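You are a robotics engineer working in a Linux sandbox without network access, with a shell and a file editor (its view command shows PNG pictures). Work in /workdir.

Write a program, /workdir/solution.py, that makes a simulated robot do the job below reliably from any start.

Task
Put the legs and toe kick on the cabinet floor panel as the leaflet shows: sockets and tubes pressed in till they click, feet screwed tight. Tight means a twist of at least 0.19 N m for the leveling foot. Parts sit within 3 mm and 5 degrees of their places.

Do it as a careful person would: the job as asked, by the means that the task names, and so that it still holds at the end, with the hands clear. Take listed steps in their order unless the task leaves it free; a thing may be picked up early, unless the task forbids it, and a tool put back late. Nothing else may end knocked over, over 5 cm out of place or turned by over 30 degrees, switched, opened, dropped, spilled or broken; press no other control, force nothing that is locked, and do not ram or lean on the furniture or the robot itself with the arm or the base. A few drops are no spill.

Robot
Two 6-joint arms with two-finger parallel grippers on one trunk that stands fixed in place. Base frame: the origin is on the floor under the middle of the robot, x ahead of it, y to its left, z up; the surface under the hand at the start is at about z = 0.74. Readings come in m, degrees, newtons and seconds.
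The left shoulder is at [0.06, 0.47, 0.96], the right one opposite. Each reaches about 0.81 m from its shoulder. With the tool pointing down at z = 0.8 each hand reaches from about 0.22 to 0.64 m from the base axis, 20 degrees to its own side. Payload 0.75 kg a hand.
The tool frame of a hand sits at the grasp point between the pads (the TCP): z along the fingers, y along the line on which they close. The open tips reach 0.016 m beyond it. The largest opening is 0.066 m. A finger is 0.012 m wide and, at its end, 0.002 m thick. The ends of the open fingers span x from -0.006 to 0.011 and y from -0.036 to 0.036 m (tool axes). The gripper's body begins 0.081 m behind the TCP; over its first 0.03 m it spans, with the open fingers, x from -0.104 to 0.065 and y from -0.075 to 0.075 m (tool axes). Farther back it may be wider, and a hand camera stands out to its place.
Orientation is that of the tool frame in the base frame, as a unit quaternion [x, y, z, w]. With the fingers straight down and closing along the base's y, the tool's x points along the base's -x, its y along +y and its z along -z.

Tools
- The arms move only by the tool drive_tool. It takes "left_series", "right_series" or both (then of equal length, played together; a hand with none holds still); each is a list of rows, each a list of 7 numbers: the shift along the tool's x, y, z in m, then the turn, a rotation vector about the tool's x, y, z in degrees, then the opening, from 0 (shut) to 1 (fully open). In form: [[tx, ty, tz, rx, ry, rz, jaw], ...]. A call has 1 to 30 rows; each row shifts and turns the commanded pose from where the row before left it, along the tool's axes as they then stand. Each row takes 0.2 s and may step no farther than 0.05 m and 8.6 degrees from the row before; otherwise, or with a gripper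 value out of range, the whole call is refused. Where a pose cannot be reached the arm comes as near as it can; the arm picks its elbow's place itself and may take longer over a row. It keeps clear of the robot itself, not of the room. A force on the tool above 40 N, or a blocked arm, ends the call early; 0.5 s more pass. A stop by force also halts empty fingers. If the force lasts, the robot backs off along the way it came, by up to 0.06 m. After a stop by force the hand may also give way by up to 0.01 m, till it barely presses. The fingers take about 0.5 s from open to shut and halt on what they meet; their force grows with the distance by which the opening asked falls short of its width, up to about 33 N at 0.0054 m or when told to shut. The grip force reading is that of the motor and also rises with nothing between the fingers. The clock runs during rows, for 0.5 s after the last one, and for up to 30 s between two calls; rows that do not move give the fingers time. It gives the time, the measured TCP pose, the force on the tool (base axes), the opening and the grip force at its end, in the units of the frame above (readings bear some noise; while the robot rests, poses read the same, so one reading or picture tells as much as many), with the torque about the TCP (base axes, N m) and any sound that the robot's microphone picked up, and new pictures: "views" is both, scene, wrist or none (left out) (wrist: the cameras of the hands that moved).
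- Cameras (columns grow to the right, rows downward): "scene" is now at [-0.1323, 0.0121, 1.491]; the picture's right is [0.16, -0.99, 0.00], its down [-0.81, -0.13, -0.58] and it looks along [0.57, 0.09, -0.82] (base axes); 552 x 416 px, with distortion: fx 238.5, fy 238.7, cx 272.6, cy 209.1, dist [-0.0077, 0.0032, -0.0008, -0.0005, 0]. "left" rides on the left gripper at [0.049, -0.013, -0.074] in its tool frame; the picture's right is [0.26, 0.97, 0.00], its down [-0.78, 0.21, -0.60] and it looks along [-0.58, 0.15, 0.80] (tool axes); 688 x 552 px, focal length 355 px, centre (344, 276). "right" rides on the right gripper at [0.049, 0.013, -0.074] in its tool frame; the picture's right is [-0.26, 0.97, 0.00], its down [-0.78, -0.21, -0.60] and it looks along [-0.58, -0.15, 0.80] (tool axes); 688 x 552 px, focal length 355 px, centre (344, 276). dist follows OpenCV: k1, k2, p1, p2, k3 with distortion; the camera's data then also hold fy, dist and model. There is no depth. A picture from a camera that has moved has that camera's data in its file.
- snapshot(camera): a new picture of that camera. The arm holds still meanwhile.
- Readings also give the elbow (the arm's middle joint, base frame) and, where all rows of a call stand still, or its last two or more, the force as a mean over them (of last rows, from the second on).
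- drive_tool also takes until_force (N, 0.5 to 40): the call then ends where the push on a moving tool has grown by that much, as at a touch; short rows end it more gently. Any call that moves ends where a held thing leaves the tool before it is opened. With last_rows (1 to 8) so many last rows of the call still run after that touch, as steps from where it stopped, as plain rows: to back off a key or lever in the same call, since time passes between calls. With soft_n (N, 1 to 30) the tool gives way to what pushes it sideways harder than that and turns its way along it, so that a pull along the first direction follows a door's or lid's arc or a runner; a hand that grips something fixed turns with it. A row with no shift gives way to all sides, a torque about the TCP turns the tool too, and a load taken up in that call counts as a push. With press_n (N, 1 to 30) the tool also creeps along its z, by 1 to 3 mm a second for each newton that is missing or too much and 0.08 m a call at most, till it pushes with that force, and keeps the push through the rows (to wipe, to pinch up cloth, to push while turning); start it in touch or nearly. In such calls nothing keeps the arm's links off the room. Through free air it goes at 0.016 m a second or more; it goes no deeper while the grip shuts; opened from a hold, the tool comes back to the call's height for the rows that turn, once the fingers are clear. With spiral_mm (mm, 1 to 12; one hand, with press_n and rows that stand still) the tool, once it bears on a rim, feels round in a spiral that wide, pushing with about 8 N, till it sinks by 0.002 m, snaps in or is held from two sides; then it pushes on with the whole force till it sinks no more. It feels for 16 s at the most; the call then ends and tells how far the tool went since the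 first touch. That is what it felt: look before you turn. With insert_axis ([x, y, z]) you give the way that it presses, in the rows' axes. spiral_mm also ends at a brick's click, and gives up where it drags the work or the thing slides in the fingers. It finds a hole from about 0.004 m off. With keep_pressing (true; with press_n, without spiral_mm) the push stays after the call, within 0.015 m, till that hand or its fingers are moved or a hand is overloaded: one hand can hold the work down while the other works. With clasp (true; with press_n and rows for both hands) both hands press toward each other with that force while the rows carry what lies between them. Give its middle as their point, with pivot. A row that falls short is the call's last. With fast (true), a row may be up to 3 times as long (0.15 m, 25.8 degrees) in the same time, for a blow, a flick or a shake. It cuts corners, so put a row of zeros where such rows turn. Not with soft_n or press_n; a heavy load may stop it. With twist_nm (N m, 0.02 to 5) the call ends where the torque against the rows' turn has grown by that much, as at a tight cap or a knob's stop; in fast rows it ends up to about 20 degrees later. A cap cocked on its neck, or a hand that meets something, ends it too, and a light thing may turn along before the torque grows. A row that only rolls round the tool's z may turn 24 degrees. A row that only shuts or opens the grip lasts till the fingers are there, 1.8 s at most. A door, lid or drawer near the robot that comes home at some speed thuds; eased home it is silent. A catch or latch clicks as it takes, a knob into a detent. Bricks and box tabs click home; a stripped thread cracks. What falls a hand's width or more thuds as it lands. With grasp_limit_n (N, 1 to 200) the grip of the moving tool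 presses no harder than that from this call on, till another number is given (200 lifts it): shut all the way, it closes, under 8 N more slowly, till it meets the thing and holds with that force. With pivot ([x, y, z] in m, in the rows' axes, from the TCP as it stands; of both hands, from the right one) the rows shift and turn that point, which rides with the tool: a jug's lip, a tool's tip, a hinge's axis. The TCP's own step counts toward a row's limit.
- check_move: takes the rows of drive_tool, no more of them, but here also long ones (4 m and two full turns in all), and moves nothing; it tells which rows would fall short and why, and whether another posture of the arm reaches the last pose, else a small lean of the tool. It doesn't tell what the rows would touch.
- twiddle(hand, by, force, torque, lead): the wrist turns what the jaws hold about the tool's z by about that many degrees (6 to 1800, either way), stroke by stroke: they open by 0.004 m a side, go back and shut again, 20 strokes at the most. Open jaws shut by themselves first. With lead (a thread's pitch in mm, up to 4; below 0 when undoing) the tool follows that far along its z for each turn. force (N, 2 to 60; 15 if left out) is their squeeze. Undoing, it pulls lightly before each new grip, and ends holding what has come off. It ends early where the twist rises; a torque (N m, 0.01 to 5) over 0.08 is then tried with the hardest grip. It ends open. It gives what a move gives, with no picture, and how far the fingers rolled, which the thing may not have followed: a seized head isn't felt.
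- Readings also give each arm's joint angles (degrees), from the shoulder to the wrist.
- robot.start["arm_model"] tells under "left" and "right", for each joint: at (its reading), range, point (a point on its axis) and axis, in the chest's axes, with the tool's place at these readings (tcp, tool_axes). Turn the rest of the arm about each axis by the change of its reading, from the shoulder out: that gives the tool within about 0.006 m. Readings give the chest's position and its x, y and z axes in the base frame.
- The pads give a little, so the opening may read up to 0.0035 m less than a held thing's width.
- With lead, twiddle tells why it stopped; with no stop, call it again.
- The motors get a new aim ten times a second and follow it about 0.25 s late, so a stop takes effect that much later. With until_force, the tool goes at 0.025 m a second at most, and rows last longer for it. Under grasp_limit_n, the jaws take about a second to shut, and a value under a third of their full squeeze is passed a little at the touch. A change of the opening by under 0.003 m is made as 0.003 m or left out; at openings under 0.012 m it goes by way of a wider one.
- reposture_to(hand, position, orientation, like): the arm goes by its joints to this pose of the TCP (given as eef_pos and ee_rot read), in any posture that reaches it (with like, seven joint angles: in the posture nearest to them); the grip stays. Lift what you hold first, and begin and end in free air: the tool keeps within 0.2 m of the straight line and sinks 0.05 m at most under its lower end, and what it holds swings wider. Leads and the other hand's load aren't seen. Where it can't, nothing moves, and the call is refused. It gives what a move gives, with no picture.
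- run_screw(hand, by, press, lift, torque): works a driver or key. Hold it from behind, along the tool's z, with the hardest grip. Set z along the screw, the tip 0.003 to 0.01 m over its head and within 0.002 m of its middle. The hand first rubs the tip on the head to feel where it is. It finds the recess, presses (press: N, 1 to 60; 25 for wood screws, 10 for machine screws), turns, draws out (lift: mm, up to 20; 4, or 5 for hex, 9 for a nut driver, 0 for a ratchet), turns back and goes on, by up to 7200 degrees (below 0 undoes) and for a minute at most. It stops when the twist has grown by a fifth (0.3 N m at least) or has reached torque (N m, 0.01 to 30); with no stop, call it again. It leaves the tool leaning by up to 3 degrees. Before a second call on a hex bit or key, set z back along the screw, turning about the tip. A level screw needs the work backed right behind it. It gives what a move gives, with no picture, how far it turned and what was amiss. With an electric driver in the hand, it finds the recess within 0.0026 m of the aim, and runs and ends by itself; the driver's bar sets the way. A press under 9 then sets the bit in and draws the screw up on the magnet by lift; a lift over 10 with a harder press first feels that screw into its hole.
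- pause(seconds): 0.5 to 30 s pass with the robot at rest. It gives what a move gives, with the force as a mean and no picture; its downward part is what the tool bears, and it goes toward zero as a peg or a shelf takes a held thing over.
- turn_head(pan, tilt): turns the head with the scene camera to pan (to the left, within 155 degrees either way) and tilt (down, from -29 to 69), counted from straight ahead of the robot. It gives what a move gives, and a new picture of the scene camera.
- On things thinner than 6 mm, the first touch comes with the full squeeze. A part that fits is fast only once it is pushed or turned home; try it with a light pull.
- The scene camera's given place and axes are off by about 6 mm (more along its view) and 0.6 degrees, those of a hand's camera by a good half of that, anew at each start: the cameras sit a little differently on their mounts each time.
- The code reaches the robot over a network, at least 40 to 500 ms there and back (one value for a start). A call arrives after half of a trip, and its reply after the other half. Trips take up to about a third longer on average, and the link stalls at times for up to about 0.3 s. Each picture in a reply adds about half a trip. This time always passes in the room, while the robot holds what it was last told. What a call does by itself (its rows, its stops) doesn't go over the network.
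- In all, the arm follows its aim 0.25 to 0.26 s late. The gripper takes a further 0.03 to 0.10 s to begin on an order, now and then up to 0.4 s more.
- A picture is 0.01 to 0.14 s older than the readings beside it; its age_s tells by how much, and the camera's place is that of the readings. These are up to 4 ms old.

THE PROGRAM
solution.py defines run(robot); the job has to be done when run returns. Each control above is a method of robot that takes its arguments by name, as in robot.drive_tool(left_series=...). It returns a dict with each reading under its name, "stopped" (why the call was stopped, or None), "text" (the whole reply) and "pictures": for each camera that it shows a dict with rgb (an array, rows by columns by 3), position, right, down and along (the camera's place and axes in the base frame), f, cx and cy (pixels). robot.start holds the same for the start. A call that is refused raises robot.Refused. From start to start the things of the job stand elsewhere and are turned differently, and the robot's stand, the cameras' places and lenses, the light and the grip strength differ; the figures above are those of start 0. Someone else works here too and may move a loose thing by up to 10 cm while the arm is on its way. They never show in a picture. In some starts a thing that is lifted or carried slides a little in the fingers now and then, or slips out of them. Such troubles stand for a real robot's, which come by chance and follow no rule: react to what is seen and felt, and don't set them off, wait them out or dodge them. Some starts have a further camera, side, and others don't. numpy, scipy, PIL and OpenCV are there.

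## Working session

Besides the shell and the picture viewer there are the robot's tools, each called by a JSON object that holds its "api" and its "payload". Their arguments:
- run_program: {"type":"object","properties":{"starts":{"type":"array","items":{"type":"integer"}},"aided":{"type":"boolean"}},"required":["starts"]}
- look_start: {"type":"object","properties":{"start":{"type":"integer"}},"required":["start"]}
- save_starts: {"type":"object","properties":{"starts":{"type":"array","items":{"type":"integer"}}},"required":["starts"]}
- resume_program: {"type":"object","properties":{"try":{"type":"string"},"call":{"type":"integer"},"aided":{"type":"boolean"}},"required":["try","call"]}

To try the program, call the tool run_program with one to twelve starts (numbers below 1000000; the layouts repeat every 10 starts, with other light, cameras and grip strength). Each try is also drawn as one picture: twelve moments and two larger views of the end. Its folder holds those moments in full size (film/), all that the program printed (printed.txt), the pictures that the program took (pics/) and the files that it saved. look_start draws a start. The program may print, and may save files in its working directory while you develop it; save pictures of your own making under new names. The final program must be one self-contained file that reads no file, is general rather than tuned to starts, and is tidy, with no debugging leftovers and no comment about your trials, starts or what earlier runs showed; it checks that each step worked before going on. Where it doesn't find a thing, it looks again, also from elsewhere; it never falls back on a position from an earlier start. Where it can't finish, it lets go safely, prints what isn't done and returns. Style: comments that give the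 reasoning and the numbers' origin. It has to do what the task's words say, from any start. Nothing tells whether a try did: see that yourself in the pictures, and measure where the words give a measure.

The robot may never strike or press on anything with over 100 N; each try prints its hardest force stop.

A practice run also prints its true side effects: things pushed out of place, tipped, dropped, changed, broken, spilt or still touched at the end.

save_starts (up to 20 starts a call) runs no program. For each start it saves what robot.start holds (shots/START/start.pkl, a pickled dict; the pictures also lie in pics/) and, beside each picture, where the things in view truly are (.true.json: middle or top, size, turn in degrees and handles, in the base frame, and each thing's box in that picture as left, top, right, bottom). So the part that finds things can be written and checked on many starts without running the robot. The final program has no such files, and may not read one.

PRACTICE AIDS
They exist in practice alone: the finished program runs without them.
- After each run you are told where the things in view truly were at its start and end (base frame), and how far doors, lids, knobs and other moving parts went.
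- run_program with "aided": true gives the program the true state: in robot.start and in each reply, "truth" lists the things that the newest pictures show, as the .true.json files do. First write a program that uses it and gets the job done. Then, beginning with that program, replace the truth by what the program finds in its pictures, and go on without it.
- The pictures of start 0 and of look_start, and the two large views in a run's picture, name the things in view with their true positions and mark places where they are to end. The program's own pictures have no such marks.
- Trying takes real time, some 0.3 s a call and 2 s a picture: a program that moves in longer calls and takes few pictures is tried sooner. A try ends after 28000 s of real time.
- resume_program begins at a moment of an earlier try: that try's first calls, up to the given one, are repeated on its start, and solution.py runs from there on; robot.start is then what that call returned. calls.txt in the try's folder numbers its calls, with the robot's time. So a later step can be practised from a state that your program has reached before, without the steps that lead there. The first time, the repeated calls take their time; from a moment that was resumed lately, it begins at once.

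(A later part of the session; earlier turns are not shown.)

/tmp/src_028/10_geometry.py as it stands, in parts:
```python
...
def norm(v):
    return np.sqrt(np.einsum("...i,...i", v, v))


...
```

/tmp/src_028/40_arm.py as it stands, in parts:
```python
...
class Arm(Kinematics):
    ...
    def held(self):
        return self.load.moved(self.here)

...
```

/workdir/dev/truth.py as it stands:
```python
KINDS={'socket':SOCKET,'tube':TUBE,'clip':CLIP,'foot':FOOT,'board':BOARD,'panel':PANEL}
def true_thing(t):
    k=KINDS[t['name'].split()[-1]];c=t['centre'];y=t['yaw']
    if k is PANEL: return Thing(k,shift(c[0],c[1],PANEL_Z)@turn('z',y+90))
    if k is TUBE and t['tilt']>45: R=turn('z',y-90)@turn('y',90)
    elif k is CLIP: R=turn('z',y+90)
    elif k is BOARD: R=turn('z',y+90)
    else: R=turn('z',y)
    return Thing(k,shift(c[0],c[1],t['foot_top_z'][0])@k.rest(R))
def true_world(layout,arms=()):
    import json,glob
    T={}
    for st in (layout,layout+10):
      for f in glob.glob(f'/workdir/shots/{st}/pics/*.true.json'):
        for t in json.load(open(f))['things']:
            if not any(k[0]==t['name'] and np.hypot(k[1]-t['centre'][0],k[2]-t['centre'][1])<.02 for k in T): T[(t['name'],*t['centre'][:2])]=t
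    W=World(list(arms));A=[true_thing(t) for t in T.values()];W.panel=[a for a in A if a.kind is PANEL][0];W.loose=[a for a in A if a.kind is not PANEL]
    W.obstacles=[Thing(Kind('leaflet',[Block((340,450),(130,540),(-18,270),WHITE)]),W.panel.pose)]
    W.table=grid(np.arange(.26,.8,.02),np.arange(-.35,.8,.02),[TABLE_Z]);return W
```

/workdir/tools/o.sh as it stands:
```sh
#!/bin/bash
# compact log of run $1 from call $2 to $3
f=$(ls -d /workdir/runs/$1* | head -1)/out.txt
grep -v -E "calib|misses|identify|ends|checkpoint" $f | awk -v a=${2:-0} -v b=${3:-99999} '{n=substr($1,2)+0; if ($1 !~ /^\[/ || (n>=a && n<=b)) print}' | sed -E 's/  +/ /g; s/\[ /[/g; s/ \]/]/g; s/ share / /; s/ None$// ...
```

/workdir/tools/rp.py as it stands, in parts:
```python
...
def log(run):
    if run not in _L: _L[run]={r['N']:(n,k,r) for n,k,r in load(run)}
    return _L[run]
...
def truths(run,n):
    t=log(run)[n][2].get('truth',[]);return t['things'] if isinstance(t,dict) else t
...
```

{"api": "run_program", "payload": {"starts": [60,61,62,63,64,65,66,67,68,69], "aided": true}}

```text
start 60: the program ran to its end; ended at 2405 s after 1429 calls; force stops 0; side effects: none; picture: runs/028_start60/film.png
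truly, at the start (base frame, m): cabinet floor panel middle [0.362, 0.261, 0.749], turned -87.0 degrees; toe kick clip middle [0.56, 0.536, 0.757], turned 7.0 degrees; toe kick clip middle [0.522, 0.625, 0.757], turned 150.0 degrees; toe kick board middle [0.54, 0.238, 0.789], turned -92.0 degrees; leg socket middle [0.41, 0.617, 0.759], turned 141.0 degrees; leg tube middle [0.46, -0.125, 0.755], turned 24.0 degrees; leveling foot middle [0.285, -0.077, 0.757], turned -24.0 degrees; leg socket middle [0.479, 0.515, 0.759], turned -111.0 degrees; leg tube middle [0.378, -0.063, 0.755], turned 160.0 degrees; leveling foot middle [0.295, -0.194, 0.757], turned -67.0 degrees; leg socket middle [0.295, 0.515, 0.759], turned -70.0 degrees; leg tube middle [0.618, 0.068, 0.755], turned -102.0 degrees; leveling foot middle [0.67, 0.21, 0.757], turned 82.0 degrees; leg socket middle [0.299, 0.673, 0.759], turned -129.0 degrees; leg tube middle [0.628, -0.092, 0.755], turned 179.0 degrees; leveling foot middle [0.283, 0.008, 0.757], turned -122.0 degrees
truly, at the end (base frame, m): cabinet floor panel middle [0.353, 0.265, 0.749], turned -87.0 degrees; toe kick clip middle [0.27, 0.395, 0.803], turned -87.0 degrees; toe kick clip middle [0.286, 0.126, 0.803], turned -88.0 degrees; toe kick board middle [0.518, 0.244, 0.763], turned -88.0 degrees; leg socket middle [0.442, 0.134, 0.766], turned 93.0 degrees; leg tube middle [0.427, 0.404, 0.806], turned -103.0 degrees; leveling foot middle [0.427, 0.404, 0.845], turned 67.0 degrees; leg socket middle [0.294, 0.126, 0.766], turned -177.0 degrees; leg tube middle [0.442, 0.134, 0.806], turned 123.0 degrees; leveling foot middle [0.294, 0.126, 0.845], turned -2.0 degrees; leg socket middle [0.28, 0.396, 0.767], turned -87.0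 degrees; leg tube middle [0.294, 0.126, 0.806], turned -42.0 degrees; leveling foot middle [0.279, 0.396, 0.845], turned -125.0 degrees; leg socket middle [0.427, 0.404, 0.767], turned -177.0 degrees; leg tube middle [0.28, 0.396, 0.806], turned -108.0 degrees; leveling foot middle [0.442, 0.134, 0.845], turned -163.0 degrees
While fitting the tube at the rear right: the left arm has no free way
While fitting the tube at the rear right: the left arm has no free way
While fitting the tube at the rear left: the tube is not where it was
While fitting the foot at the rear right: the foot does not go in
While fitting the foot at the rear left: the foot does not go in
While fitting the board: no board is to be found
While fitting the board: no board is to be found
While fitting the board: no board is to be found
While fitting the board: no board is to be found
While fitting the board: no board is to be found
While fitting the board: no board is to be found
While fitting the board: no board is to be found
While fitting the board: no board is to be found
While fitting the board: no board is to be found
CRASH                   ^^^^^^^^^^^^^^^^^^^^^^^^^^^^^^^^^^^^^^^
RuntimeError: too many troubles

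start 61: the program ran to its end; ended at 2071 s after 1273 calls; force stops 0; side effects: none; picture: runs/028_start61/film.png
truly, at the start (base frame, m): cabinet floor panel middle [0.425, 0.2, 0.749], turned -90.0 degrees; toe kick clip middle [0.308, 0.465, 0.757], turned -108.0 degrees; toe kick clip middle [0.41, 0.454, 0.757], turned -57.0 degrees; toe kick board middle [0.642, 0.173, 0.789], turned -100.0 degrees; leg socket middle [0.445, 0.597, 0.759], turned 78.0 degrees; leg tube middle [0.324, -0.242, 0.755], turned -22.0 degrees; leveling foot middle [0.537, -0.167, 0.757], turned -157.0 degrees; leg socket middle [0.296, 0.552, 0.759], turned -86.0 degrees; leg tube middle [0.335, -0.078, 0.755], turned 76.0 degrees; leveling foot middle [0.407, -0.239, 0.757], turned 152.0 degrees; leg socket middle [0.56, 0.485, 0.759], turned 61.0 degrees; leg tube middle [0.425, -0.141, 0.755], turned -95.0 degrees; leveling foot middle [0.533, -0.077, 0.757], turned 31.0 degrees; leg socket middle [0.325, 0.688, 0.759], turned 153.0 degrees; leg tube middle [0.57, -0.279, 0.755], turned -113.0 degrees; leveling foot middle [0.639, -0.138, 0.757], turned -89.0 degrees
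truly, at the end (base frame, m): cabinet floor panel middle [0.423, 0.2, 0.749], turned -90.0 degrees; toe kick board middle [0.315, 0.202, 0.807], turned -90.0 degrees; leg tube middle [0.358, 0.336, 0.806], turned -150.0 degrees; leveling foot middle [0.504, 0.065, 0.845], turned 157.0 degrees; leg tube middle [0.506, 0.335, 0.806], turned -148.0 degrees; leveling foot middle [0.506, 0.335, 0.845], turned -118.0 degrees; leg socket middle [0.504, 0.065, 0.766], turned 0.0 degrees; leg tube middle [0.356, 0.066, 0.806], turned 119.0 degrees; leveling foot middle [0.356, 0.066, 0.845], turned 45.0 degrees; leg socket middle [0.506, 0.335, 0.766], turned 90.0 degrees; leg tube middle [0.504, 0.065, 0.806], turned 119.0 degrees; leveling foot middle [0.358, 0.336, 0.845], turned 46.0 degrees
The legs and the toe kick are on.

start 62: the program ran to its end; ended at 2285 s after 1476 calls; force stops 1, the hardest at 42 N; side effects: none; picture: runs/028_start62/film.png
truly, at the start (base frame, m): cabinet floor panel middle [0.416, 0.133, 0.749], turned -92.0 degrees; toe kick clip middle [0.385, 0.479, 0.757], turned -2.0 degrees; toe kick clip middle [0.434, 0.601, 0.757], turned -79.0 degrees; toe kick board middle [0.613, 0.223, 0.789], turned -84.0 degrees; leg socket middle [0.322, 0.388, 0.759], turned -13.0 degrees; leg tube middle [0.675, -0.247, 0.755], turned -21.0 degrees; leveling foot middle [0.412, -0.125, 0.757], turned -76.0 degrees; leg socket middle [0.299, 0.483, 0.759], turned 61.0 degrees; leg tube middle [0.599, -0.349, 0.755], turned -107.0 degrees; leveling foot middle [0.634, -0.142, 0.757], turned 113.0 degrees; leg socket middle [0.477, 0.469, 0.759], turned 83.0 degrees; leg tube middle [0.636, -0.047, 0.755], turned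 -104.0 degrees; leveling foot middle [0.545, -0.162, 0.757], turned -128.0 degrees; leg socket middle [0.561, 0.485, 0.759], turned 168.0 degrees; leg tube middle [0.467, -0.268, 0.755], turned 58.0 degrees; leveling foot middle [0.311, -0.202, 0.757], turned -27.0 degrees
truly, at the end (base frame, m): cabinet floor panel middle [0.413, 0.135, 0.749], turned -92.0 degrees; toe kick board middle [0.307, 0.137, 0.807], turned -92.0 degrees; leg tube middle [0.343, 0.002, 0.806], turned 103.0 degrees; leveling foot middle [0.343, 0.002, 0.845], turned -60.0 degrees; leg tube middle [0.491, -0.002, 0.806], turned 178.0 degrees; leveling foot middle [0.352, 0.272, 0.845], turned 136.0 degrees; leg socket middle [0.5, 0.267, 0.766], turned 88.0 degrees; leg tube middle [0.352, 0.272, 0.806], turned -158.0 degrees; leveling foot middle [0.491, -0.002, 0.845], turned -129.0 degrees; leg socket middle [0.491, -0.002, 0.766], turned 178.0 degrees; leg tube middle [0.5, 0.267, 0.806], turned -138.0 degrees; leveling foot middle [0.5, 0.267, 0.845], turned -15.0 degrees
The legs and the toe kick are on.

start 63: the program ran to its end; ended at 1614 s after 998 calls; force stops 0; side effects: none; picture: runs/028_start63/film.png
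truly, at the start (base frame, m): cabinet floor panel middle [0.406, 0.228, 0.749], turned -91.0 degrees; toe kick clip middle [0.587, 0.629, 0.757], turned -155.0 degrees; toe kick clip middle [0.587, 0.463, 0.757], turned -3.0 degrees; toe kick board middle [0.636, 0.148, 0.789], turned -98.0 degrees; leg socket middle [0.333, 0.523, 0.759], turned -90.0 degrees; leg tube middle [0.387, -0.009, 0.755], turned 85.0 degrees; leveling foot middle [0.534, -0.025, 0.757], turned 161.0 degrees; leg socket middle [0.293, 0.652, 0.759], turned -78.0 degrees; leg tube middle [0.312, -0.285, 0.755], turned 59.0 degrees; leveling foot middle [0.352, -0.11, 0.757], turned -99.0 degrees; leg socket middle [0.429, 0.504, 0.759], turned -153.0 degrees; leg tube middle [0.466, -0.126, 0.755], turned -178.0 degrees; leveling foot middle [0.623, -0.119, 0.757], turned -153.0 degrees; leg socket middle [0.42, 0.593, 0.759], turned -107.0 degrees; leg tube middle [0.445, -0.251, 0.755], turned 69.0 degrees; leveling foot middle [0.614, -0.238, 0.757], turned 110.0 degrees
truly, at the end (base frame, m): cabinet floor panel middle [0.403, 0.229, 0.749], turned -91.0 degrees; toe kick board middle [0.295, 0.228, 0.807], turned -91.0 degrees; leg tube middle [0.339, 0.365, 0.806], turned -128.0 degrees; leveling foot middle [0.335, 0.095, 0.845], turned 175.0 degrees; leg tube middle [0.483, 0.092, 0.806], turned 163.0 degrees; leveling foot middle [0.483, 0.092, 0.845], turned -100.0 degrees; leg socket middle [0.487, 0.362, 0.766], turned 179.0 degrees; leg tube middle [0.335, 0.095, 0.806], turned -166.0 degrees; leveling foot middle [0.339, 0.365, 0.845], turned -30.0 degrees; leg socket middle [0.483, 0.092, 0.767], turned 179.0 degrees; leg tube middle [0.487, 0.362, 0.806], turned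 164.0 degrees; leveling foot middle [0.487, 0.362, 0.845], turned -146.0 degrees
The legs and the toe kick are on.

start 64: the program ran to its end; ended at 1659 s after 1065 calls; force stops 0; side effects: none; picture: runs/028_start64/film.png
truly, at the start (base frame, m): cabinet floor panel middle [0.419, 0.224, 0.749], turned -91.0 degrees; toe kick clip middle [0.584, 0.487, 0.757], turned 70.0 degrees; toe kick clip middle [0.476, 0.654, 0.757], turned -71.0 degrees; toe kick board middle [0.659, 0.174, 0.789], turned 88.0 degrees; leg socket middle [0.294, 0.499, 0.759], turned 173.0 degrees; leg tube middle [0.317, -0.077, 0.755], turned 1.0 degrees; leveling foot middle [0.438, -0.028, 0.757], turned 90.0 degrees; leg socket middle [0.385, 0.468, 0.759], turned 170.0 degrees; leg tube middle [0.567, -0.157, 0.755], turned 52.0 degrees; leveling foot middle [0.375, -0.191, 0.757], turned -173.0 degrees; leg socket middle [0.492, 0.5, 0.759], turned 173.0 degrees; leg tube middle [0.398, -0.106, 0.755], turned 71.0 degrees; leveling foot middle [0.574, -0.244, 0.757], turned -3.0 degrees; leg socket middle [0.367, 0.686, 0.759], turned 164.0 degrees; leg tube middle [0.391, -0.293, 0.755], turned -84.0 degrees; leveling foot middle [0.673, -0.181, 0.757], turned 78.0 degrees
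truly, at the end (base frame, m): cabinet floor panel middle [0.415, 0.226, 0.749], turned -92.0 degrees; toe kick clip middle [0.337, 0.093, 0.803], turned -92.0 degrees; toe kick board middle [0.307, 0.23, 0.807], turned -91.0 degrees; leg tube middle [0.501, 0.359, 0.806], turned 162.0 degrees; leveling foot middle [0.493, 0.089, 0.845], turned 88.0 degrees; leg socket middle [0.345, 0.094, 0.766], turned 88.0 degrees; leg tube middle [0.353, 0.363, 0.806], turned -142.0 degrees; leveling foot middle [0.501, 0.359, 0.845], turned -145.0 degrees; leg socket middle [0.493, 0.089, 0.766], turned 88.0 degrees; leg tube middle [0.493, 0.089, 0.806], turned 118.0 degrees; leveling foot middle [0.345, 0.094, 0.845], turned 10.0 degrees; leg socket middle [0.501, 0.359, 0.766], turned 88.0 degrees; leg tube middle [0.345, 0.094, 0.806], turned -47.0 degrees; leveling foot middle [0.353, 0.363, 0.845], turned -164.0 degrees
While fitting the socket at the rear left: the socket is not where it was
The legs and the toe kick are on.

start 65: the program ran to its end; ended at 2139 s after 1223 calls; force stops 0; side effects: none; picture: runs/028_start65/film.png
truly, at the start (base frame, m): cabinet floor panel middle [0.425, 0.1, 0.749], turned -90.0 degrees; toe kick clip middle [0.679, 0.095, 0.757], turned 115.0 degrees; toe kick clip middle [0.505, 0.495, 0.757], turned -78.0 degrees; toe kick board middle [0.601, 0.1, 0.789], turned -90.0 degrees; leg socket middle [0.406, 0.459, 0.759], turned -68.0 degrees; leg tube middle [0.462, -0.247, 0.755], turned -152.0 degrees; leveling foot middle [0.553, -0.201, 0.757], turned -149.0 degrees; leg socket middle [0.328, 0.37, 0.759], turned -160.0 degrees; leg tube middle [0.351, -0.124, 0.755], turned 80.0 degrees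; leveling foot middle [0.656, -0.146, 0.757], turned -42.0 degrees; leg socket middle [0.393, 0.608, 0.759], turned 96.0 degrees; leg tube middle [0.355, -0.179, 0.755], turned -111.0 degrees; leveling foot middle [0.331, -0.25, 0.757], turned -71.0 degrees; leg socket middle [0.538, 0.415, 0.759], turned 1.0 degrees; leg tube middle [0.351, -0.337, 0.755], turned 103.0 degrees; leveling foot middle [0.513, -0.375, 0.757], turned 39.0 degrees
truly, at the end (base frame, m): cabinet floor panel middle [0.423, 0.098, 0.749], turned -90.0 degrees; toe kick clip middle [0.348, 0.234, 0.803], turned -89.0 degrees; toe kick clip middle [0.347, -0.037, 0.803], turned -90.0 degrees; toe kick board middle [0.352, 0.114, 0.809], turned -45.0 degrees; leg socket middle [0.356, -0.037, 0.766], turned 180.0 degrees; leg tube middle [0.504, -0.038, 0.806], turned 180.0 degrees; leveling foot middle [0.504, -0.038, 0.845], turned -154.0 degrees; leg socket middle [0.358, 0.233, 0.766], turned 180.0 degrees; leg tube middle [0.356, -0.037, 0.806], turned -30.0 degrees; leveling foot middle [0.358, 0.233, 0.845], turned -14.0 degrees; leg socket middle [0.506, 0.232, 0.766], turned 0.0 degrees; leg tube middle [0.358, 0.233, 0.806], turned 106.0 degrees; leveling foot middle [0.356, -0.037, 0.845], turned -80.0 degrees; leg socket middle [0.504, -0.038, 0.767], turned -90.0 degrees; leg tube middle [0.506, 0.232, 0.806], turned -163.0 degrees; leveling foot middle [0.506, 0.232, 0.845], turned 50.0 degrees
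While fitting the socket at the rear left: the fingers missed the socket
While fitting the board: the board is not where it was
While fitting the board: the board is not where it was
While fitting the board: no board is to be found
While fitting the board: no board is to be found
While fitting the board: no board is to be found
While fitting the board: no board is to be found
While fitting the board: no board is to be found
While fitting the board: no board is to be found
While fitting the board: no board is to be found
While fitting the board: no board is to be found
While fitting the board: no board is to be found
While fitting the board: no board is to be found
While fitting the board: no board is to be found
CRASH                   ^^^^^^^^^^^^^^^^^^^^^^^^^^^^^^^^^^^^^^^
RuntimeError: too many troubles

start 66: the program ran to its end; ended at 2398 s after 1373 calls; force stops 3, the hardest at 40 N; side effects: none; picture: runs/028_start66/film.png
truly, at the start (base frame, m): cabinet floor panel middle [0.421, 0.152, 0.749], turned -90.0 degrees; toe kick clip middle [0.557, 0.438, 0.757], turned -74.0 degrees; toe kick clip middle [0.505, 0.579, 0.757], turned 149.0 degrees; toe kick board middle [0.651, 0.099, 0.789], turned 105.0 degrees; leg socket middle [0.333, 0.639, 0.759], turned -50.0 degrees; leg tube middle [0.531, -0.299, 0.755], turned -68.0 degrees; leveling foot middle [0.519, -0.093, 0.757], turned 87.0 degrees; leg socket middle [0.314, 0.436, 0.759], turned -130.0 degrees; leg tube middle [0.38, -0.198, 0.755], turned 87.0 degrees; leveling foot middle [0.405, -0.103, 0.757], turned 130.0 degrees; leg socket middle [0.443, 0.417, 0.759], turned -60.0 degrees; leg tube middle [0.333, -0.282, 0.755], turned 124.0 degrees; leveling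 foot middle [0.579, -0.177, 0.757], turned 161.0 degrees; leg socket middle [0.413, 0.536, 0.759], turned -50.0 degrees; leg tube middle [0.409, -0.282, 0.755], turned -41.0 degrees; leveling foot middle [0.48, -0.218, 0.757], turned -121.0 degrees
truly, at the end (base frame, m): cabinet floor panel middle [0.418, 0.154, 0.749], turned -90.0 degrees; toe kick board middle [0.311, 0.155, 0.807], turned -90.0 degrees; leg socket middle [0.499, 0.289, 0.766], turned -90.0 degrees; leg tube middle [0.499, 0.289, 0.806], turned 145.0 degrees; leveling foot middle [0.351, 0.288, 0.845], turned 167.0 degrees; leg socket middle [0.351, 0.288, 0.766], turned -180.0 degrees; leg tube middle [0.5, 0.019, 0.806], turned -121.0 degrees; leveling foot middle [0.499, 0.289, 0.845], turned 99.0 degrees; leg socket middle [0.5, 0.019, 0.767], turned 0.0 degrees; leveling foot middle [0.499, 0.019, 0.846], turned -154.0 degrees; leg tube middle [0.351, 0.288, 0.806], turned -164.0 degrees; leveling foot middle [0.352, 0.018, 0.845], turned -91.0 degrees
The legs and the toe kick are on.

start 67: the program ran to its end; ended at 2377 s after 1146 calls; force stops 0; side effects: none; picture: runs/028_start67/film.png
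truly, at the start (base frame, m): cabinet floor panel middle [0.425, 0.2, 0.749], turned -90.0 degrees; toe kick clip middle [0.61, 0.52, 0.757], turned 58.0 degrees; toe kick clip middle [0.516, 0.547, 0.757], turned 170.0 degrees; toe kick board middle [0.691, 0.175, 0.789], turned -88.0 degrees; leg socket middle [0.329, 0.517, 0.759], turned -111.0 degrees; leg tube middle [0.389, -0.041, 0.755], turned 137.0 degrees; leveling foot middle [0.5, -0.036, 0.757], turned 89.0 degrees; leg socket middle [0.419, 0.536, 0.759], turned 160.0 degrees; leg tube middle [0.521, -0.127, 0.755], turned 158.0 degrees; leveling foot middle [0.366, -0.238, 0.757], turned -143.0 degrees; leg socket middle [0.658, 0.601, 0.759], turned 92.0 degrees; leg tube middle [0.62, 0.054, 0.755], turned -120.0 degrees; leveling foot middle [0.493, -0.291, 0.757], turned -84.0 degrees; leg socket middle [0.455, 0.656, 0.759], turned 33.0 degrees; leg tube middle [0.334, -0.148, 0.755], turned 131.0 degrees; leveling foot middle [0.669, -0.175, 0.757], turned 119.0 degrees
truly, at the end (base frame, m): cabinet floor panel middle [0.42, 0.202, 0.749], turned -90.0 degrees; toe kick board middle [0.313, 0.202, 0.807], turned -90.0 degrees; leg tube middle [0.355, 0.067, 0.806], turned -44.0 degrees; leveling foot middle [0.503, 0.067, 0.845], turned 66.0 degrees; leg tube middle [0.353, 0.337, 0.806], turned -149.0 degrees; leveling foot middle [0.355, 0.067, 0.845], turned -150.0 degrees; leg socket middle [0.503, 0.067, 0.766], turned 0.0 degrees; leg tube middle [0.503, 0.067, 0.806], turned -65.0 degrees; leveling foot middle [0.501, 0.337, 0.845], turned -36.0 degrees; leg socket middle [0.501, 0.337, 0.766], turned 0.0 degrees; leg tube middle [0.501, 0.337, 0.806], turned -148.0 degrees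; leveling foot middle [0.353, 0.337, 0.845], turned -121.0 degrees
While fitting the clip at the front right: the clip is not where it was
The legs and the toe kick are on.

start 68: the program ran to its end; ended at 1961 s after 1107 calls; force stops 0; side effects: none; picture: runs/028_start68/film.png
truly, at the start (base frame, m): cabinet floor panel middle [0.356, 0.166, 0.749], turned -92.0 degrees; toe kick clip middle [0.515, 0.488, 0.757], turned 120.0 degrees; toe kick clip middle [0.254, 0.49, 0.757], turned 86.0 degrees; toe kick board middle [0.54, 0.154, 0.789], turned -89.0 degrees; leg socket middle [0.312, 0.412, 0.759], turned -110.0 degrees; leg tube middle [0.576, -0.173, 0.755], turned -143.0 degrees; leveling foot middle [0.459, -0.167, 0.757], turned -66.0 degrees; leg socket middle [0.359, 0.526, 0.759], turned 109.0 degrees; leg tube middle [0.449, -0.072, 0.755], turned -107.0 degrees; leveling foot middle [0.285, -0.135, 0.757], turned 11.0 degrees; leg socket middle [0.406, 0.412, 0.759], turned 111.0 degrees; leg tube middle [0.664, 0.066, 0.755], turned 133.0 degrees; leveling foot middle [0.3, -0.298, 0.757], turned -117.0 degrees; leg socket middle [0.487, 0.572, 0.759], turned 107.0 degrees; leg tube middle [0.515, -0.268, 0.755], turned 96.0 degrees; leveling foot middle [0.51, -0.34, 0.757], turned 158.0 degrees
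truly, at the end (base frame, m): cabinet floor panel middle [0.352, 0.167, 0.749], turned -92.0 degrees; toe kick clip middle [0.273, 0.036, 0.803], turned -92.0 degrees; toe kick board middle [0.245, 0.172, 0.807], turned -92.0 degrees; leg tube middle [0.281, 0.035, 0.806], turned -123.0 degrees; leveling foot middle [0.429, 0.029, 0.845], turned -68.0 degrees; leg tube middle [0.429, 0.029, 0.806], turned -167.0 degrees; leveling foot middle [0.44, 0.299, 0.845], turned 54.0 degrees; leg socket middle [0.44, 0.299, 0.766], turned 88.0 degrees; leg tube middle [0.292, 0.305, 0.806], turned -111.0 degrees; leveling foot middle [0.292, 0.305, 0.845], turned -75.0 degrees; leg socket middle [0.429, 0.029, 0.766], turned 88.0 degrees; leg tube middle [0.44, 0.299, 0.806], turned -32.0 degrees; leveling foot middle [0.281, 0.035, 0.845], turned -144.0 degrees
While fitting the tube at the rear right: the tube is not where it was
The legs and the toe kick are on.

start 69: the program ran to its end; ended at 1514 s after 1013 calls; force stops 0; side effects: none; picture: runs/028_start69/film.png
truly, at the start (base frame, m): cabinet floor panel middle [0.357, 0.359, 0.749], turned -89.0 degrees; toe kick clip middle [0.568, 0.667, 0.757], turned 0.0 degrees; toe kick clip middle [0.373, 0.682, 0.757], turned -22.0 degrees; toe kick board middle [0.53, 0.251, 0.789], turned -90.0 degrees; leg socket middle [0.469, 0.697, 0.759], turned -83.0 degrees; leg tube middle [0.324, 0.039, 0.755], turned 46.0 degrees; leveling foot middle [0.445, -0.067, 0.757], turned 15.0 degrees; leg socket middle [0.257, 0.727, 0.759], turned -57.0 degrees; leg tube middle [0.669, 0.045, 0.755], turned 80.0 degrees; leveling foot middle [0.627, 0.126, 0.757], turned 165.0 degrees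; leg socket middle [0.433, 0.799, 0.759], turned 70.0 degrees; leg tube middle [0.576, -0.033, 0.755], turned -91.0 degrees; leveling foot middle [0.644, 0.329, 0.757], turned -57.0 degrees; leg socket middle [0.483, 0.615, 0.759], turned 85.0 degrees; leg tube middle [0.43, 0.107, 0.755], turned -101.0 degrees; leveling foot middle [0.56, -0.136, 0.757], turned 1.0 degrees
truly, at the end (base frame, m): cabinet floor panel middle [0.351, 0.36, 0.749], turned -89.0 degrees; toe kick clip middle [0.275, 0.494, 0.803], turned -89.0 degrees; toe kick board middle [0.243, 0.359, 0.807], turned -89.0 degrees; leg tube middle [0.431, 0.496, 0.806], turned -14.0 degrees; leveling foot middle [0.287, 0.224, 0.845], turned -166.0 degrees; leg socket middle [0.431, 0.496, 0.767], turned -89.0 degrees; leg tube middle [0.283, 0.494, 0.806], turned -44.0 degrees; leveling foot middle [0.435, 0.226, 0.845], turned 131.0 degrees; leg socket middle [0.435, 0.226, 0.766], turned 1.0 degrees; leg tube middle [0.287, 0.224, 0.806], turned -135.0 degrees; leveling foot middle [0.431, 0.496, 0.845], turned -42.0 degrees; leg tube middle [0.435, 0.226, 0.806], turned 151.0 degrees; leveling foot middle [0.283, 0.494, 0.845], turned 91.0 degrees
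The legs and the toe kick are on.
```

```bash
cd /workdir; grep -E "==|TROUBLE|DONE" runs/028_start60/out.txt | sed -E 's/  +/ /g' | cut -c1-130 | head -75 | grep -v DONE
```

```text
[58 160s] == the socket at the rear right left 1.0 True 0.0 tilts 0.0 0.0
[103 236s] == the socket at the rear left left 1.0 True 0.0 tilts 0.0 0.0
[125 269s] == the socket at the front right left 1.0 True 0.0 tilts 0.0 0.0
[148 301s] == the socket at the front left left 1.5 True 0.0 tilts 10.0 10.0
[172 332s] == make way board left 8.7 0 [452. 848. 740. 0. 0. 105.]
[181 345s] TROUBLE the left arm has no free way
[185 356s] TROUBLE the left arm has no free way
[234 437s] == the tube at the rear right left 8.5 True 0.0 tilts 30.0 60.0
[256 473s] == the tube at the rear left left 8.6 True 0.0 tilts 30.0 60.0
[259 482s] TROUBLE the tube is not where it was
[324 604s] == the tube at the rear left right 8.7 False 0.0 tilts 40.0 50.0
[340 639s] == the tube at the rear left left 0.2 True 0.0 tilts 0.0 0.0
[367 686s] == the tube at the front right left 9.6 True 0.0 tilts 30.0 60.0
[389 720s] == the tube at the front left right 21.6 False 0.0 tilts 36.0 20.0
[404 749s] == the tube at the front left left 6.9 True 0.0 tilts 30.0 60.0
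[428 790s] == the clip at the front right left 0.6 True 0.0 tilts 10.0 10.0
[450 830s] == the clip at the front left left 1.8 True 0.0 tilts 20.0 20.0
[473 872s] == the foot at the rear right left 0.0 True 0.0 tilts 0.0 0.0
[546 998s] TROUBLE the foot does not go in
[558 1018s] == the foot at the rear right left 0.2 True 0.0 tilts 0.0 0.0
[693 1227s] == the foot at the rear left left 0.4 True 0.0 tilts 10.0 10.0
[767 1352s] TROUBLE the foot does not go in
[777 1370s] == the foot at the rear left left 0.5 True 0.0 tilts 10.0 10.0
[797 1404s] == the foot at the rear left left 0.3 True 0.0 tilts 1.0 0.0
[985 1673s] == the foot at the front right right 1.6 True 0.0 tilts 20.0 20.0
[1172 1965s] == the foot at the front left left 3.5 True 0.0 tilts 30.0 30.0
[1321 2184s] TROUBLE no board is to be found
[1334 2210s] TROUBLE no board is to be found
[1347 2237s] TROUBLE no board is to be found
[1360 2263s] TROUBLE no board is to be found
[1381 2302s] TROUBLE no board is to be found
[1393 2328s] TROUBLE no board is to be found
[1405 2353s] TROUBLE no board is to be found
[1417 2379s] TROUBLE no board is to be found
[1429 2405s] TROUBLE no board is to be found
 trace("TROUBLE", trouble)
 if _TR[0]>=MAX_TROUBLE: raise RuntimeError('too many troubles')
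```

```bash
cd /workdir; n=$(grep -n "== the board" runs/028_start65/out.txt | head -1 | sed -E 's/.*\[([0-9]+) .*/\1/'); echo $n; tools/o.sh 028_start65 $n $((n+75)) | cut -c1-175
```

```text
1094
[1094 1822s] true ('panel', [0.42, 0.1, 0.749], -90, 0) ('clip', [0.346, 0.236, 0.803], -90, 0) ('clip', [0.345, -0.034, 0.803], -90, 0) ('board', [0.423, 0.55, 0.789], -
[1094 1822s] seat 0.88 n 743 [0.1 -0.1 -0.5 0. -0.1 0.2]
[1094 1822s] part clip 0.70 n 98 [0.8 0.3 -0.5 -0.6 1.1 -0.5]
[1094 1822s] clip miss 0.1 0.9 1 left [-2.7 -15. 16.1 0. 160. 0.]
[1094 1822s] == the board left 0.4 True 0 tilts 0.0 0.0
[1096 1826s] true ('panel', [0.42, 0.1, 0.749], -90, 0) ('clip', [0.346, 0.236, 0.803], -90, 0) ('clip', [0.345, -0.034, 0.803], -90, 0) ('board', [0.423, 0.55, 0.789], -
[1096 1826s] head 0.83 n 304 [-0.7 -0.2 -0.2 -0. -0. -0.1]
[1096 1826s] held board 0.82 n 35 [0.9 0.8 0.1 -0. 0.1 0.2]
[1097 1826s] true ('panel', [0.42, 0.1, 0.749], -90, 0) ('clip', [0.346, 0.236, 0.803], -90, 0) ('clip', [0.345, -0.034, 0.803], -90, 0) ('board', [0.423, 0.55, 0.789], -
[1097 1826s] take board 0.54 n 179 [0.8 -0.1 -0.3 0.1 -0. -0.3]
[1099 1830s] at grasp [-0.1 0.2 0.1 -0.1 -0. 0.3] [0.3 1. 2.8]
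[1100 1832s] gripped 0.0157 [1. 1.4 5.1]
[1102 1833s] true ('panel', [0.42, 0.1, 0.749], -90, 0) ('clip', [0.346, 0.236, 0.803], -90, 0) ('clip', [0.345, -0.034, 0.803], -90, 0) ('board', [0.42, 0.549, 0.789], -
[1103 1833s] true ('panel', [0.42, 0.1, 0.749], -90, 0) ('clip', [0.346, 0.236, 0.803], -90, 0) ('clip', [0.345, -0.034, 0.803], -90, 0) ('board', [0.42, 0.549, 0.789], -
[1103 1833s] head 0.83 n 305 [-0.7 -0.3 -0.2 0. -0. -0.1]
[1103 1833s] held board 0.40 n 15 [-0.2 -3.6 -0.6 6.6 -0. -0.1]
[1103 1833s] TROUBLE the board is not where it was
[1105 1836s] true ('panel', [0.42, 0.1, 0.749], -90, 0) ('clip', [0.346, 0.236, 0.803], -90, 0) ('clip', [0.345, -0.034, 0.803], -90, 0) ('board', [0.448, 0.521, 0.793], 
[1106 1836s] true ('panel', [0.42, 0.1, 0.749], -90, 0) ('clip', [0.346, 0.236, 0.803], -90, 0) ('clip', [0.345, -0.034, 0.803], -90, 0) ('board', [0.448, 0.521, 0.793], 
[1106 1836s] head 0.83 n 304 [-0.7 -0.2 -0.2 0. -0. -0.1]
[1106 1836s] held board 0.21 n 13 [-0.1 1.3 -0.7 -6.5 -0. 0.1]
[1110 1849s] TROUBLE the board is not where it was
[1114 1856s] true ('panel', [0.423, 0.098, 0.749], -90, 0) ('clip', [0.348, 0.234, 0.803], -89, 0) ('clip', [0.347, -0.037, 0.803], -90, 0) ('board', [0.352, 0.114, 0.809
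[1114 1856s] board 49 0.8 True
[1114 1856s] board 40 0.67 True
[1115 1856s] true ('panel', [0.423, 0.098, 0.749], -90, 0) ('clip', [0.348, 0.234, 0.803], -89, 0) ('clip', [0.347, -0.037, 0.803], -90, 0) ('board', [0.352, 0.114, 0.809
[1115 1856s] tipped [] missing []
[1117 1862s] true ('panel', [0.423, 0.098, 0.749], -90, 0) ('clip', [0.348, 0.234, 0.803], -89, 0) ('clip', [0.347, -0.037, 0.803], -90, 0) ('board', [0.352, 0.114, 0.809
[1117 1862s] seat 0.82 n 668 [2.5 -2.9 -0.5 -0.1 -0. 0.]
[1117 1862s] part clip 0.74 n 102 [0.1 0.1 -0.2 0.1 0.2 0.1]
[1117 1862s] clip miss -0.0 0.1 1 right [-2.7 -15. 16.1 0. 160. 0.]
[1120 1873s] true ('panel', [0.423, 0.098, 0.749], -90, 0) ('clip', [0.348, 0.234, 0.803], -89, 0) ('clip', [0.347, -0.037, 0.803], -90, 0) ('board', [0.352, 0.114, 0.809
[1120 1873s] seat 0.82 n 686 [-0.3 -0.1 -0.4 0.1 -0.1 0.1]
[1120 1873s] part clip 0.70 n 97 [-0.3 0. 0.1 -0.1 0.2 0.]
[1120 1873s] clip miss 0.0 0.9 1 left [-2.7 -15. 16.1 0. 160. 0.]
[1120 1873s] TROUBLE no board is to be found
[1124 1881s] true ('panel', [0.423, 0.098, 0.749], -90, 0) ('clip', [0.348, 0.234, 0.803], -89, 0) ('clip', [0.347, -0.037, 0.803], -90, 0) ('board', [0.352, 0.114, 0.809
[1124 1881s] board 55 0.84 True
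[1124 1881s] board 45 0.7 True
[1125 1881s] true ('panel', [0.423, 0.098, 0.749], -90, 0) ('clip', [0.348, 0.234, 0.803], -89, 0) ('clip', [0.347, -0.037, 0.803], -90, 0) ('board', [0.352, 0.114, 0.809
[1125 1881s] tipped [] missing []
[1127 1887s] true ('panel', [0.423, 0.098, 0.749], -90, 0) ('clip', [0.348, 0.234, 0.803], -89, 0) ('clip', [0.347, -0.037, 0.803], -90, 0) ('board', [0.352, 0.114, 0.809
[1127 1887s] seat 0.82 n 662 [-0.2 0. -0.2 -0.1 -0. -0.]
[1127 1887s] part clip 0.81 n 118 [-0.2 0. 0.2 -0. 0.2 -0.2]
[1127 1887s] clip miss 0.1 -0.0 1 right [-2.7 -15. 16.1 0. 160. 0.]
[1130 1900s] true ('panel', [0.423, 0.098, 0.749], -90, 0) ('clip', [0.348, 0.234, 0.803], -89, 0) ('clip', [0.347, -0.037, 0.803], -90, 0) ('board', [0.352, 0.114, 0.809
[1130 1900s] seat 0.67 n 290 [-0.1 -0.3 0.6 -0. -0.2 0.1]
[1130 1900s] part clip 0.61 n 41 [0.4 0.4 -0.8 -0.1 -0.1 0.9]
[1130 1900s] clip miss -0.1 1.8 1 left [-8.3 -15. 14. 177.3 -0. 31.3]
[1130 1900s] TROUBLE no board is to be found
[1135 1912s] true ('panel', [0.423, 0.098, 0.749], -90, 0) ('clip', [0.348, 0.234, 0.803], -89, 0) ('clip', [0.347, -0.037, 0.803], -90, 0) ('board', [0.352, 0.114, 0.809
[1135 1912s] board 53 0.82 True
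[1135 1912s] board 41 0.69 True
[1136 1912s] true ('panel', [0.423, 0.098, 0.749], -90, 0) ('clip', [0.348, 0.234, 0.803], -89, 0) ('clip', [0.347, -0.037, 0.803], -90, 0) ('board', [0.352, 0.114, 0.809
[1136 1912s] tipped [] missing []
[1138 1918s] true ('panel', [0.423, 0.098, 0.749], -90, 0) ('clip', [0.348, 0.234, 0.803], -89, 0) ('clip', [0.347, -0.037, 0.803], -90, 0) ('board', [0.352, 0.114, 0.809
[1138 1918s] seat 0.83 n 673 [-0.4 0.1 -0.2 -0.1 -0.1 -0.2]
[1138 1918s] part clip 0.82 n 116 [0. -0. -0.1 0. 0.2 0.]
[1138 1918s] clip miss 0.1 -0.0 1 right [-2.7 -15. 16.1 0. 160. 0.]
[1141 1929s] true ('panel', [0.423, 0.098, 0.749], -90, 0) ('clip', [0.348, 0.234, 0.803], -89, 0) ('clip', [0.347, -0.037, 0.803], -90, 0) ('board', [0.352, 0.114, 0.809
[1141 1929s] seat 0.78 n 478 [-0.7 0.3 -0.5 0.2 -0.1 0.1]
[1141 1929s] part clip 0.72 n 96 [-0.7 -0.5 0.6 0.7 -0.9 -0.8]
[1141 1929s] clip miss 0.0 1.0 1 left [-1.3 -15.9 15.4 -19.6 148.9 5.3]
[1141 1929s] TROUBLE no board is to be found
[1145 1937s] true ('panel', [0.423, 0.098, 0.749], -90, 0) ('clip', [0.348, 0.234, 0.803], -89, 0) ('clip', [0.347, -0.037, 0.803], -90, 0) ('board', [0.352, 0.114, 0.809
[1145 1937s] board 54 0.83 True
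[1145 1937s] board 40 0.68 True
[1146 1937s] true ('panel', [0.423, 0.098, 0.749], -90, 0) ('clip', [0.348, 0.234, 0.803], -89, 0) ('clip', [0.347, -0.037, 0.803], -90, 0) ('board', [0.352, 0.114, 0.809
[1146 1937s] tipped [] missing []
[1148 1944s] true ('panel', [0.423, 0.098, 0.749], -90, 0) ('clip', [0.348, 0.234, 0.803], -89, 0) ('clip', [0.347, -0.037, 0.803], -90, 0) ('board', [0.352, 0.114, 0.809
[1148 1944s] seat 0.83 n 668 [0.5 0.1 -0.5 -0. -0.1 -0.1]
[1148 1944s] part clip 0.82 n 118 [-0.3 0. 0.3 0.1 0.3 -0.1]
[1148 1944s] clip miss 0.2 -0.1 1 right [-2.7 -15. 16.1 0. 160. 0.]
[1151 1956s] true ('panel', [0.423, 0.098, 0.749], -90, 0) ('clip', [0.348, 0.234, 0.803], -89, 0) ('clip', [0.347, -0.037, 0.803], -90, 0) ('board', [0.352, 0.114, 0.809
[1151 1956s] seat 0.70 n 333 [-0.7 -0.6 0.3 0.1 -0.3 -0.]
[1151 1956s] part clip 0.74 n 94 [-0.3 -0. 1.4 0.1 0.2 -0.5]
[1151 1956s] clip miss 0.3 0.5 1 left [-1.7 -18.3 12.4 -161.1 -43.2 -43.2]
[1151 1956s] TROUBLE no board is to be found
[1155 1966s] true ('panel', [0.423, 0.098, 0.749], -90, 0) ('clip', [0.348, 0.234, 0.803], -89, 0) ('clip', [0.347, -0.037, 0.803], -90, 0) ('board', [0.352, 0.114, 0.809
[1155 1966s] board 54 0.83 True
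[1155 1966s] board 44 0.68 True
[1156 1966s] true ('panel', [0.423, 0.098, 0.749], -90, 0) ('clip', [0.348, 0.234, 0.803], -89, 0) ('clip', [0.347, -0.037, 0.803], -90, 0) ('board', [0.352, 0.114, 0.809
[1156 1966s] tipped [] missing []
[1158 1972s] true ('panel', [0.423, 0.098, 0.749], -90, 0) ('clip', [0.348, 0.234, 0.803], -89, 0) ('clip', [0.347, -0.037, 0.803], -90, 0) ('board', [0.352, 0.114, 0.809
[1158 1972s] seat 0.85 n 673 [0.6 0.5 -0.4 -0. -0.1 0.1]
[1158 1972s] part clip 0.80 n 113 [0.2 0. -0.2 -0.2 0.1 0.3]
[1158 1972s] clip miss -0.0 0.2 1 right [-2.7 -15. 16.1 0. 160. 0.]
[1161 1983s] true ('panel', [0.423, 0.098, 0.749], -90, 0) ('clip', [0.348, 0.234, 0.803], -89, 0) ('clip', [0.347, -0.037, 0.803], -90, 0) ('board', [0.352, 0.114, 0.809
[1161 1983s] seat 0.77 n 805 [-0.3 -0.2 -0.4 -0.1 -0. -0.1]
[1161 1983s] part clip 0.66 n 103 [-0.2 0.2 -0.9 -0.3 -0.2 -0.]
[1161 1983s] clip miss 0.4 0.5 1 left [-5.9 -4.9 20.8 36.1 158.2 -40.7]
[1161 1983s] TROUBLE no board is to be found
[1165 1990s] true ('panel', [0.423, 0.098, 0.749], -90, 0) ('clip', [0.348, 0.234, 0.803], -89, 0) ('clip', [0.347, -0.037, 0.803], -90, 0) ('board', [0.352, 0.114, 0.809
[1165 1990s] board 54 0.83 True
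[1165 1990s] board 42 0.69 True
[1166 1990s] true ('panel', [0.423, 0.098, 0.749], -90, 0) ('clip', [0.348, 0.234, 0.803], -89, 0) ('clip', [0.347, -0.037, 0.803], -90, 0) ('board', [0.352, 0.114, 0.809
[1166 1990s] tipped [] missing []
[1168 1996s] true ('panel', [0.423, 0.098, 0.749], -90, 0) ('clip', [0.348, 0.234, 0.803], -89, 0) ('clip', [0.347, -0.037, 0.803], -90, 0) ('board', [0.352, 0.114, 0.809
[1168 1996s] seat 0.84 n 667 [0.3 -0.1 -0.5 -0. -0. -0.1]
[1168 1996s] part clip 0.82 n 116 [-0.1 -0. 0.1 -0.1 0.2 -0.1]
[1168 1996s] clip miss 0.0 0.0 1 right [-2.7 -15. 16.1 0. 160. 0.]
 File "solution.py", line 2414, in work
 if self.advance(seat):
 ~~~~~~~~~~~~^^^^^^
 File "solution.py", line 2379, in advance
 carry = self.plan(world.lying(seat.kind), seat)
 File "solution.py", line 2325, in plan
 raise Trouble(f"no {seat.kind.name} is to be found")
<run_path>.Trouble: no board is to be found

During handling of the above exception, another exception occurred:

Traceback (most recent call last):
 File "solution.py", line 2557, in run
 try: _run(_Logged(robot))
 ~~~~^^^^^^^^^^^^^^^^
 File "solution.py", line 2442, in run
 job.work()
 ~~~~~~~~^^
 File "solution.py", line 2423, in work
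 trace("TROUBLE", trouble)
 ~~~~~^^^^^^^^^^^^^^^^^^^^
 File "solution.py", line 2486, in trace
 if _TR[0]>=MAX_TROUBLE: raise RuntimeError('too many troubles')
 ^^^^^^^^^^^^^^^^^^^^^^^^^^^^^^^^^^^^^^^
RuntimeError: too many troubles
```

```bash
cd /workdir; sed -i 's/calib|misses|identify|ends|checkpoint/calib|misses|identify|ends|checkpoint|true \\(|^ |^Tr|^Dur/' tools/o.sh; tools/o.sh 028_start60 172 200 | grep '^\[' | cut -c1-130; python3 - <<'EOF'
import cv2,numpy as np,glob
fs=['runs/028_start65/d1096held.jpg','runs/028_start65/d1103held.jpg','runs/028_start65/d1106held.jpg']+sorted(glob.glob('runs/028_start60/d01[78]*held.jpg'))[-3:]
print(fs)
ims=[cv2.resize(cv2.imread(f)[60:330,0:400],None,fx=1.5,fy=1.5,interpolation=cv2.INTER_CUBIC) for f in fs]
while len(ims)%3: ims.append(0*ims[0])
cv2.imwrite('/tmp/m.png',np.vstack([np.hstack(ims[i:i+3]) for i in range(0,len(ims),3)]))
EOF
```

```text
[172 332s] seat 0.93 n 303 [0.4 0.1 -0.1 -0.1 -0. 0.]
[172 332s] part socket 0.89 n 172 [-0.2 -0.1 0.6 0.1 -0. -0.]
[172 332s] off [-0.2 -0.1 0.6 0.1 0. -0.]
[172 332s] DONE the socket at the front left
[172 332s] == make way board left 8.7 0 [452. 848. 740. 0. 0. 105.]
[174 338s] head 0.95 n 214 [-0.5 -0.2 0.1 0. -0. -0.1]
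[174 338s] held board 0.93 n 51 [0.3 0.3 0. -0. 0. 0.]
[175 338s] take board 0.75 n 225 [0.7 -0.1 -0. -0. -1.3 0.1]
[177 343s] at grasp [0.2 0.2 0.9 -0.1 -0.1 0.2] [1.5 -0.1 1.5]
[178 344s] gripped 0.0157 [-1.3 0.2 6.2]
[181 345s] head 0.94 n 212 [-0.5 -0.2 0. 0. -0. -0.1]
[181 345s] held board 0.98 n 65 [0.3 -0.8 0.9 -1. 0.1 -0.]
[181 345s] TROUBLE the left arm has no free way
[185 356s] TROUBLE the left arm has no free way
[189 363s] panel [(206, 0.95), (108, 0.7)]
[189 363s] board 52 0.84 True
[189 363s] board 60 1.0 True
[189 363s] forgotten tube [0.6184 0.0712 0.7558]
['runs/028_start65/d1096held.jpg', 'runs/028_start65/d1103held.jpg', 'runs/028_start65/d1106held.jpg', 'runs/028_start60/d0174held.jpg', 'runs/028_start60/d0181held.jpg']
```

View /tmp/m.png

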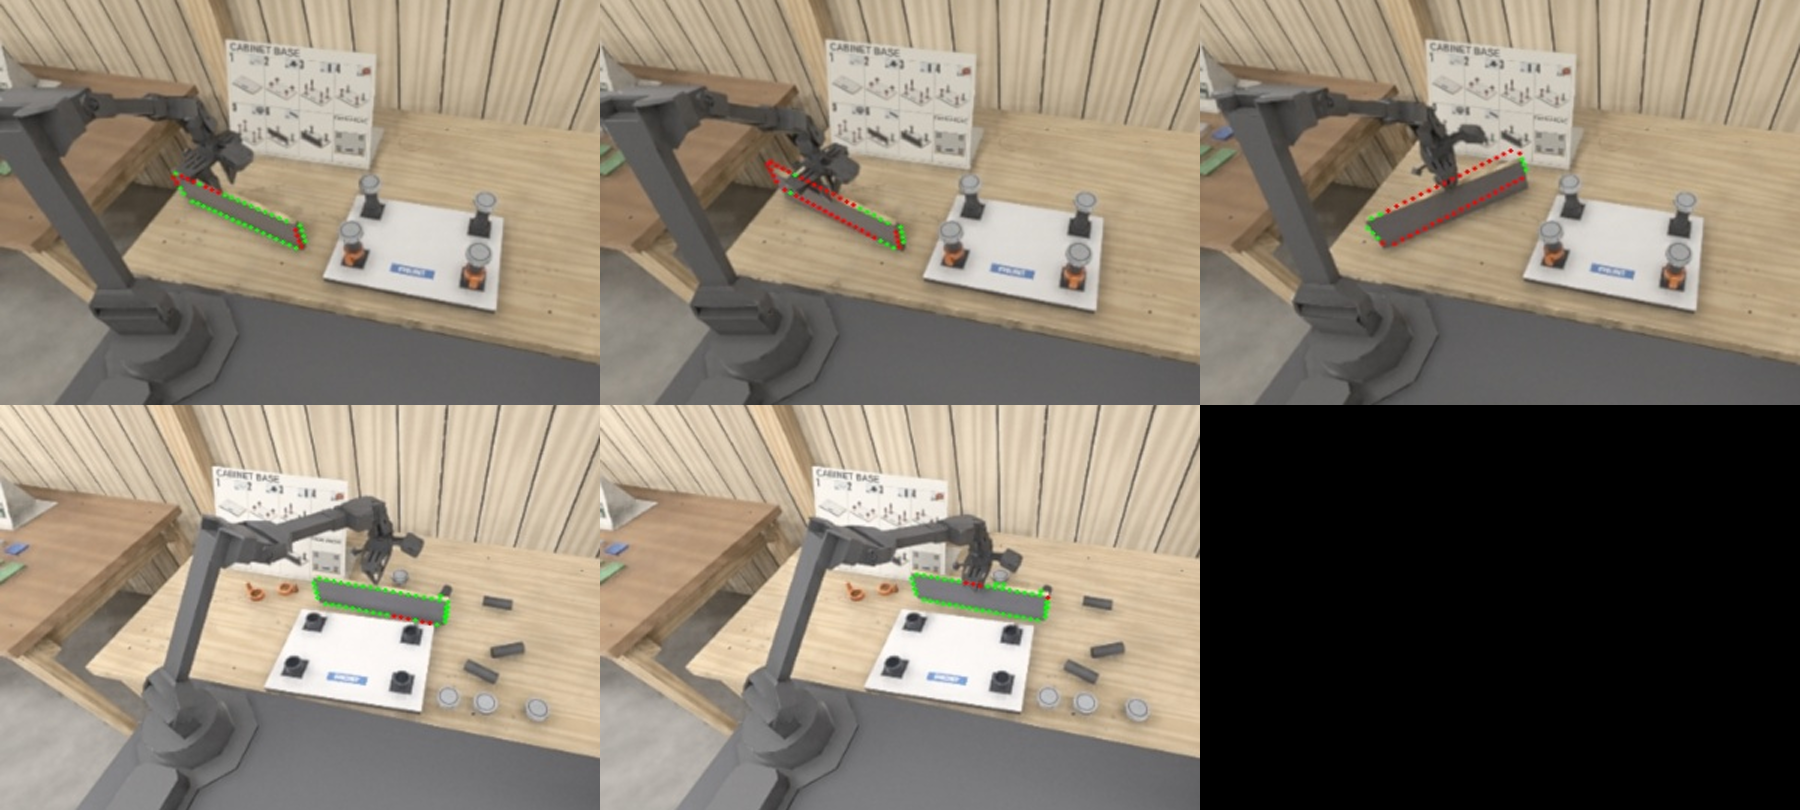

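```bash
cd /workdir; cat > /tmp/a.py <<'EOF'
exec(open('tools/rp.py').read())
def brd(run,n):
    return [(t['centre'],t['yaw'],t['tilt']) for t in truths(run,n) if 'board' in t['name']]
run='028_start65'
for n in range(1099,1113):
    nm,k,r=log(run)[n];print(n,nm[:5],np.round(r.get('left_eef_pos',0),3),r.get('left_finger_gap'),r.get('left_grasp_force'),r.get('left_ft_force'),str(r.get('stopped'))[:40],r.get('heard',''),brd(run,n) if nm=='snapshot' else '')
run='028_start60';last=None
for n in log(run):
    b=brd(run,n)
    if b and n>178 and (last is None or norm(np.array(b[0][0])-last)>.004): print(n,b,log(run)[n][2].get('heard',''));last=np.array(b[0][0])
EOF
python3 /tmp/a.py 2>&1 | cut -c1-170
```

```text
1099 drive [0.419 0.548 0.816] 0.0319 0.1 [0.3, 1.0, 2.8] None  
1100 drive [0.418 0.548 0.815] 0.0157 32.8 [1.0, 1.4, 5.1] None  
1101 drive [0.416 0.548 0.838] 0.0164 0.0 [-1.0, -1.0, -4.0] None  
1102 snaps 0 None None None None  [([0.42, 0.549, 0.789], -105.0, 1)]
1103 snaps 0 None None None None  [([0.42, 0.549, 0.789], -105.0, 1)]
1104 drive [0.448 0.516 0.842] 0.0157 32.8 [-5.5, 0.1, -2.5] None  
1105 snaps 0 None None None None  [([0.448, 0.521, 0.793], -45.0, 2)]
1106 snaps 0 None None None None  [([0.448, 0.521, 0.793], -45.0, 2)]
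1107 drive [0.351 0.103 0.855] 0.0157 32.6 [-16.3, 17.0, 23.1] None  
1108 drive [0.351 0.103 0.855] 0.0157 33.3 [-7.4, 7.6, 9.7] None  
1109 drive [0.354 0.102 0.853] 0.0317 0.1 [-2.8, 2.4, 1.4] None  
1110 drive [0.355 0.103 0.909] 0.0317 0.0 [-0.4, 0.3, -2.9] None  
1111 drive [0.355 0.102 0.911] 0.0436 0.1 [-0.8, 0.9, -2.4] None  
1112 drive [0.356 0.102 0.911] 0.0436 0.1 [-1.4, 0.3, -2.4] None  
179 [([0.539, 0.239, 0.806], -92.0, 0)] 
182 [([0.557, 0.24, 0.801], -92.0, 1)] 
183 [([0.557, 0.24, 0.789], -92.0, 1)] 
368 [([0.517, 0.242, 0.768], -87.0, 77)] 
369 [([0.518, 0.242, 0.764], -88.0, 76)] 
```

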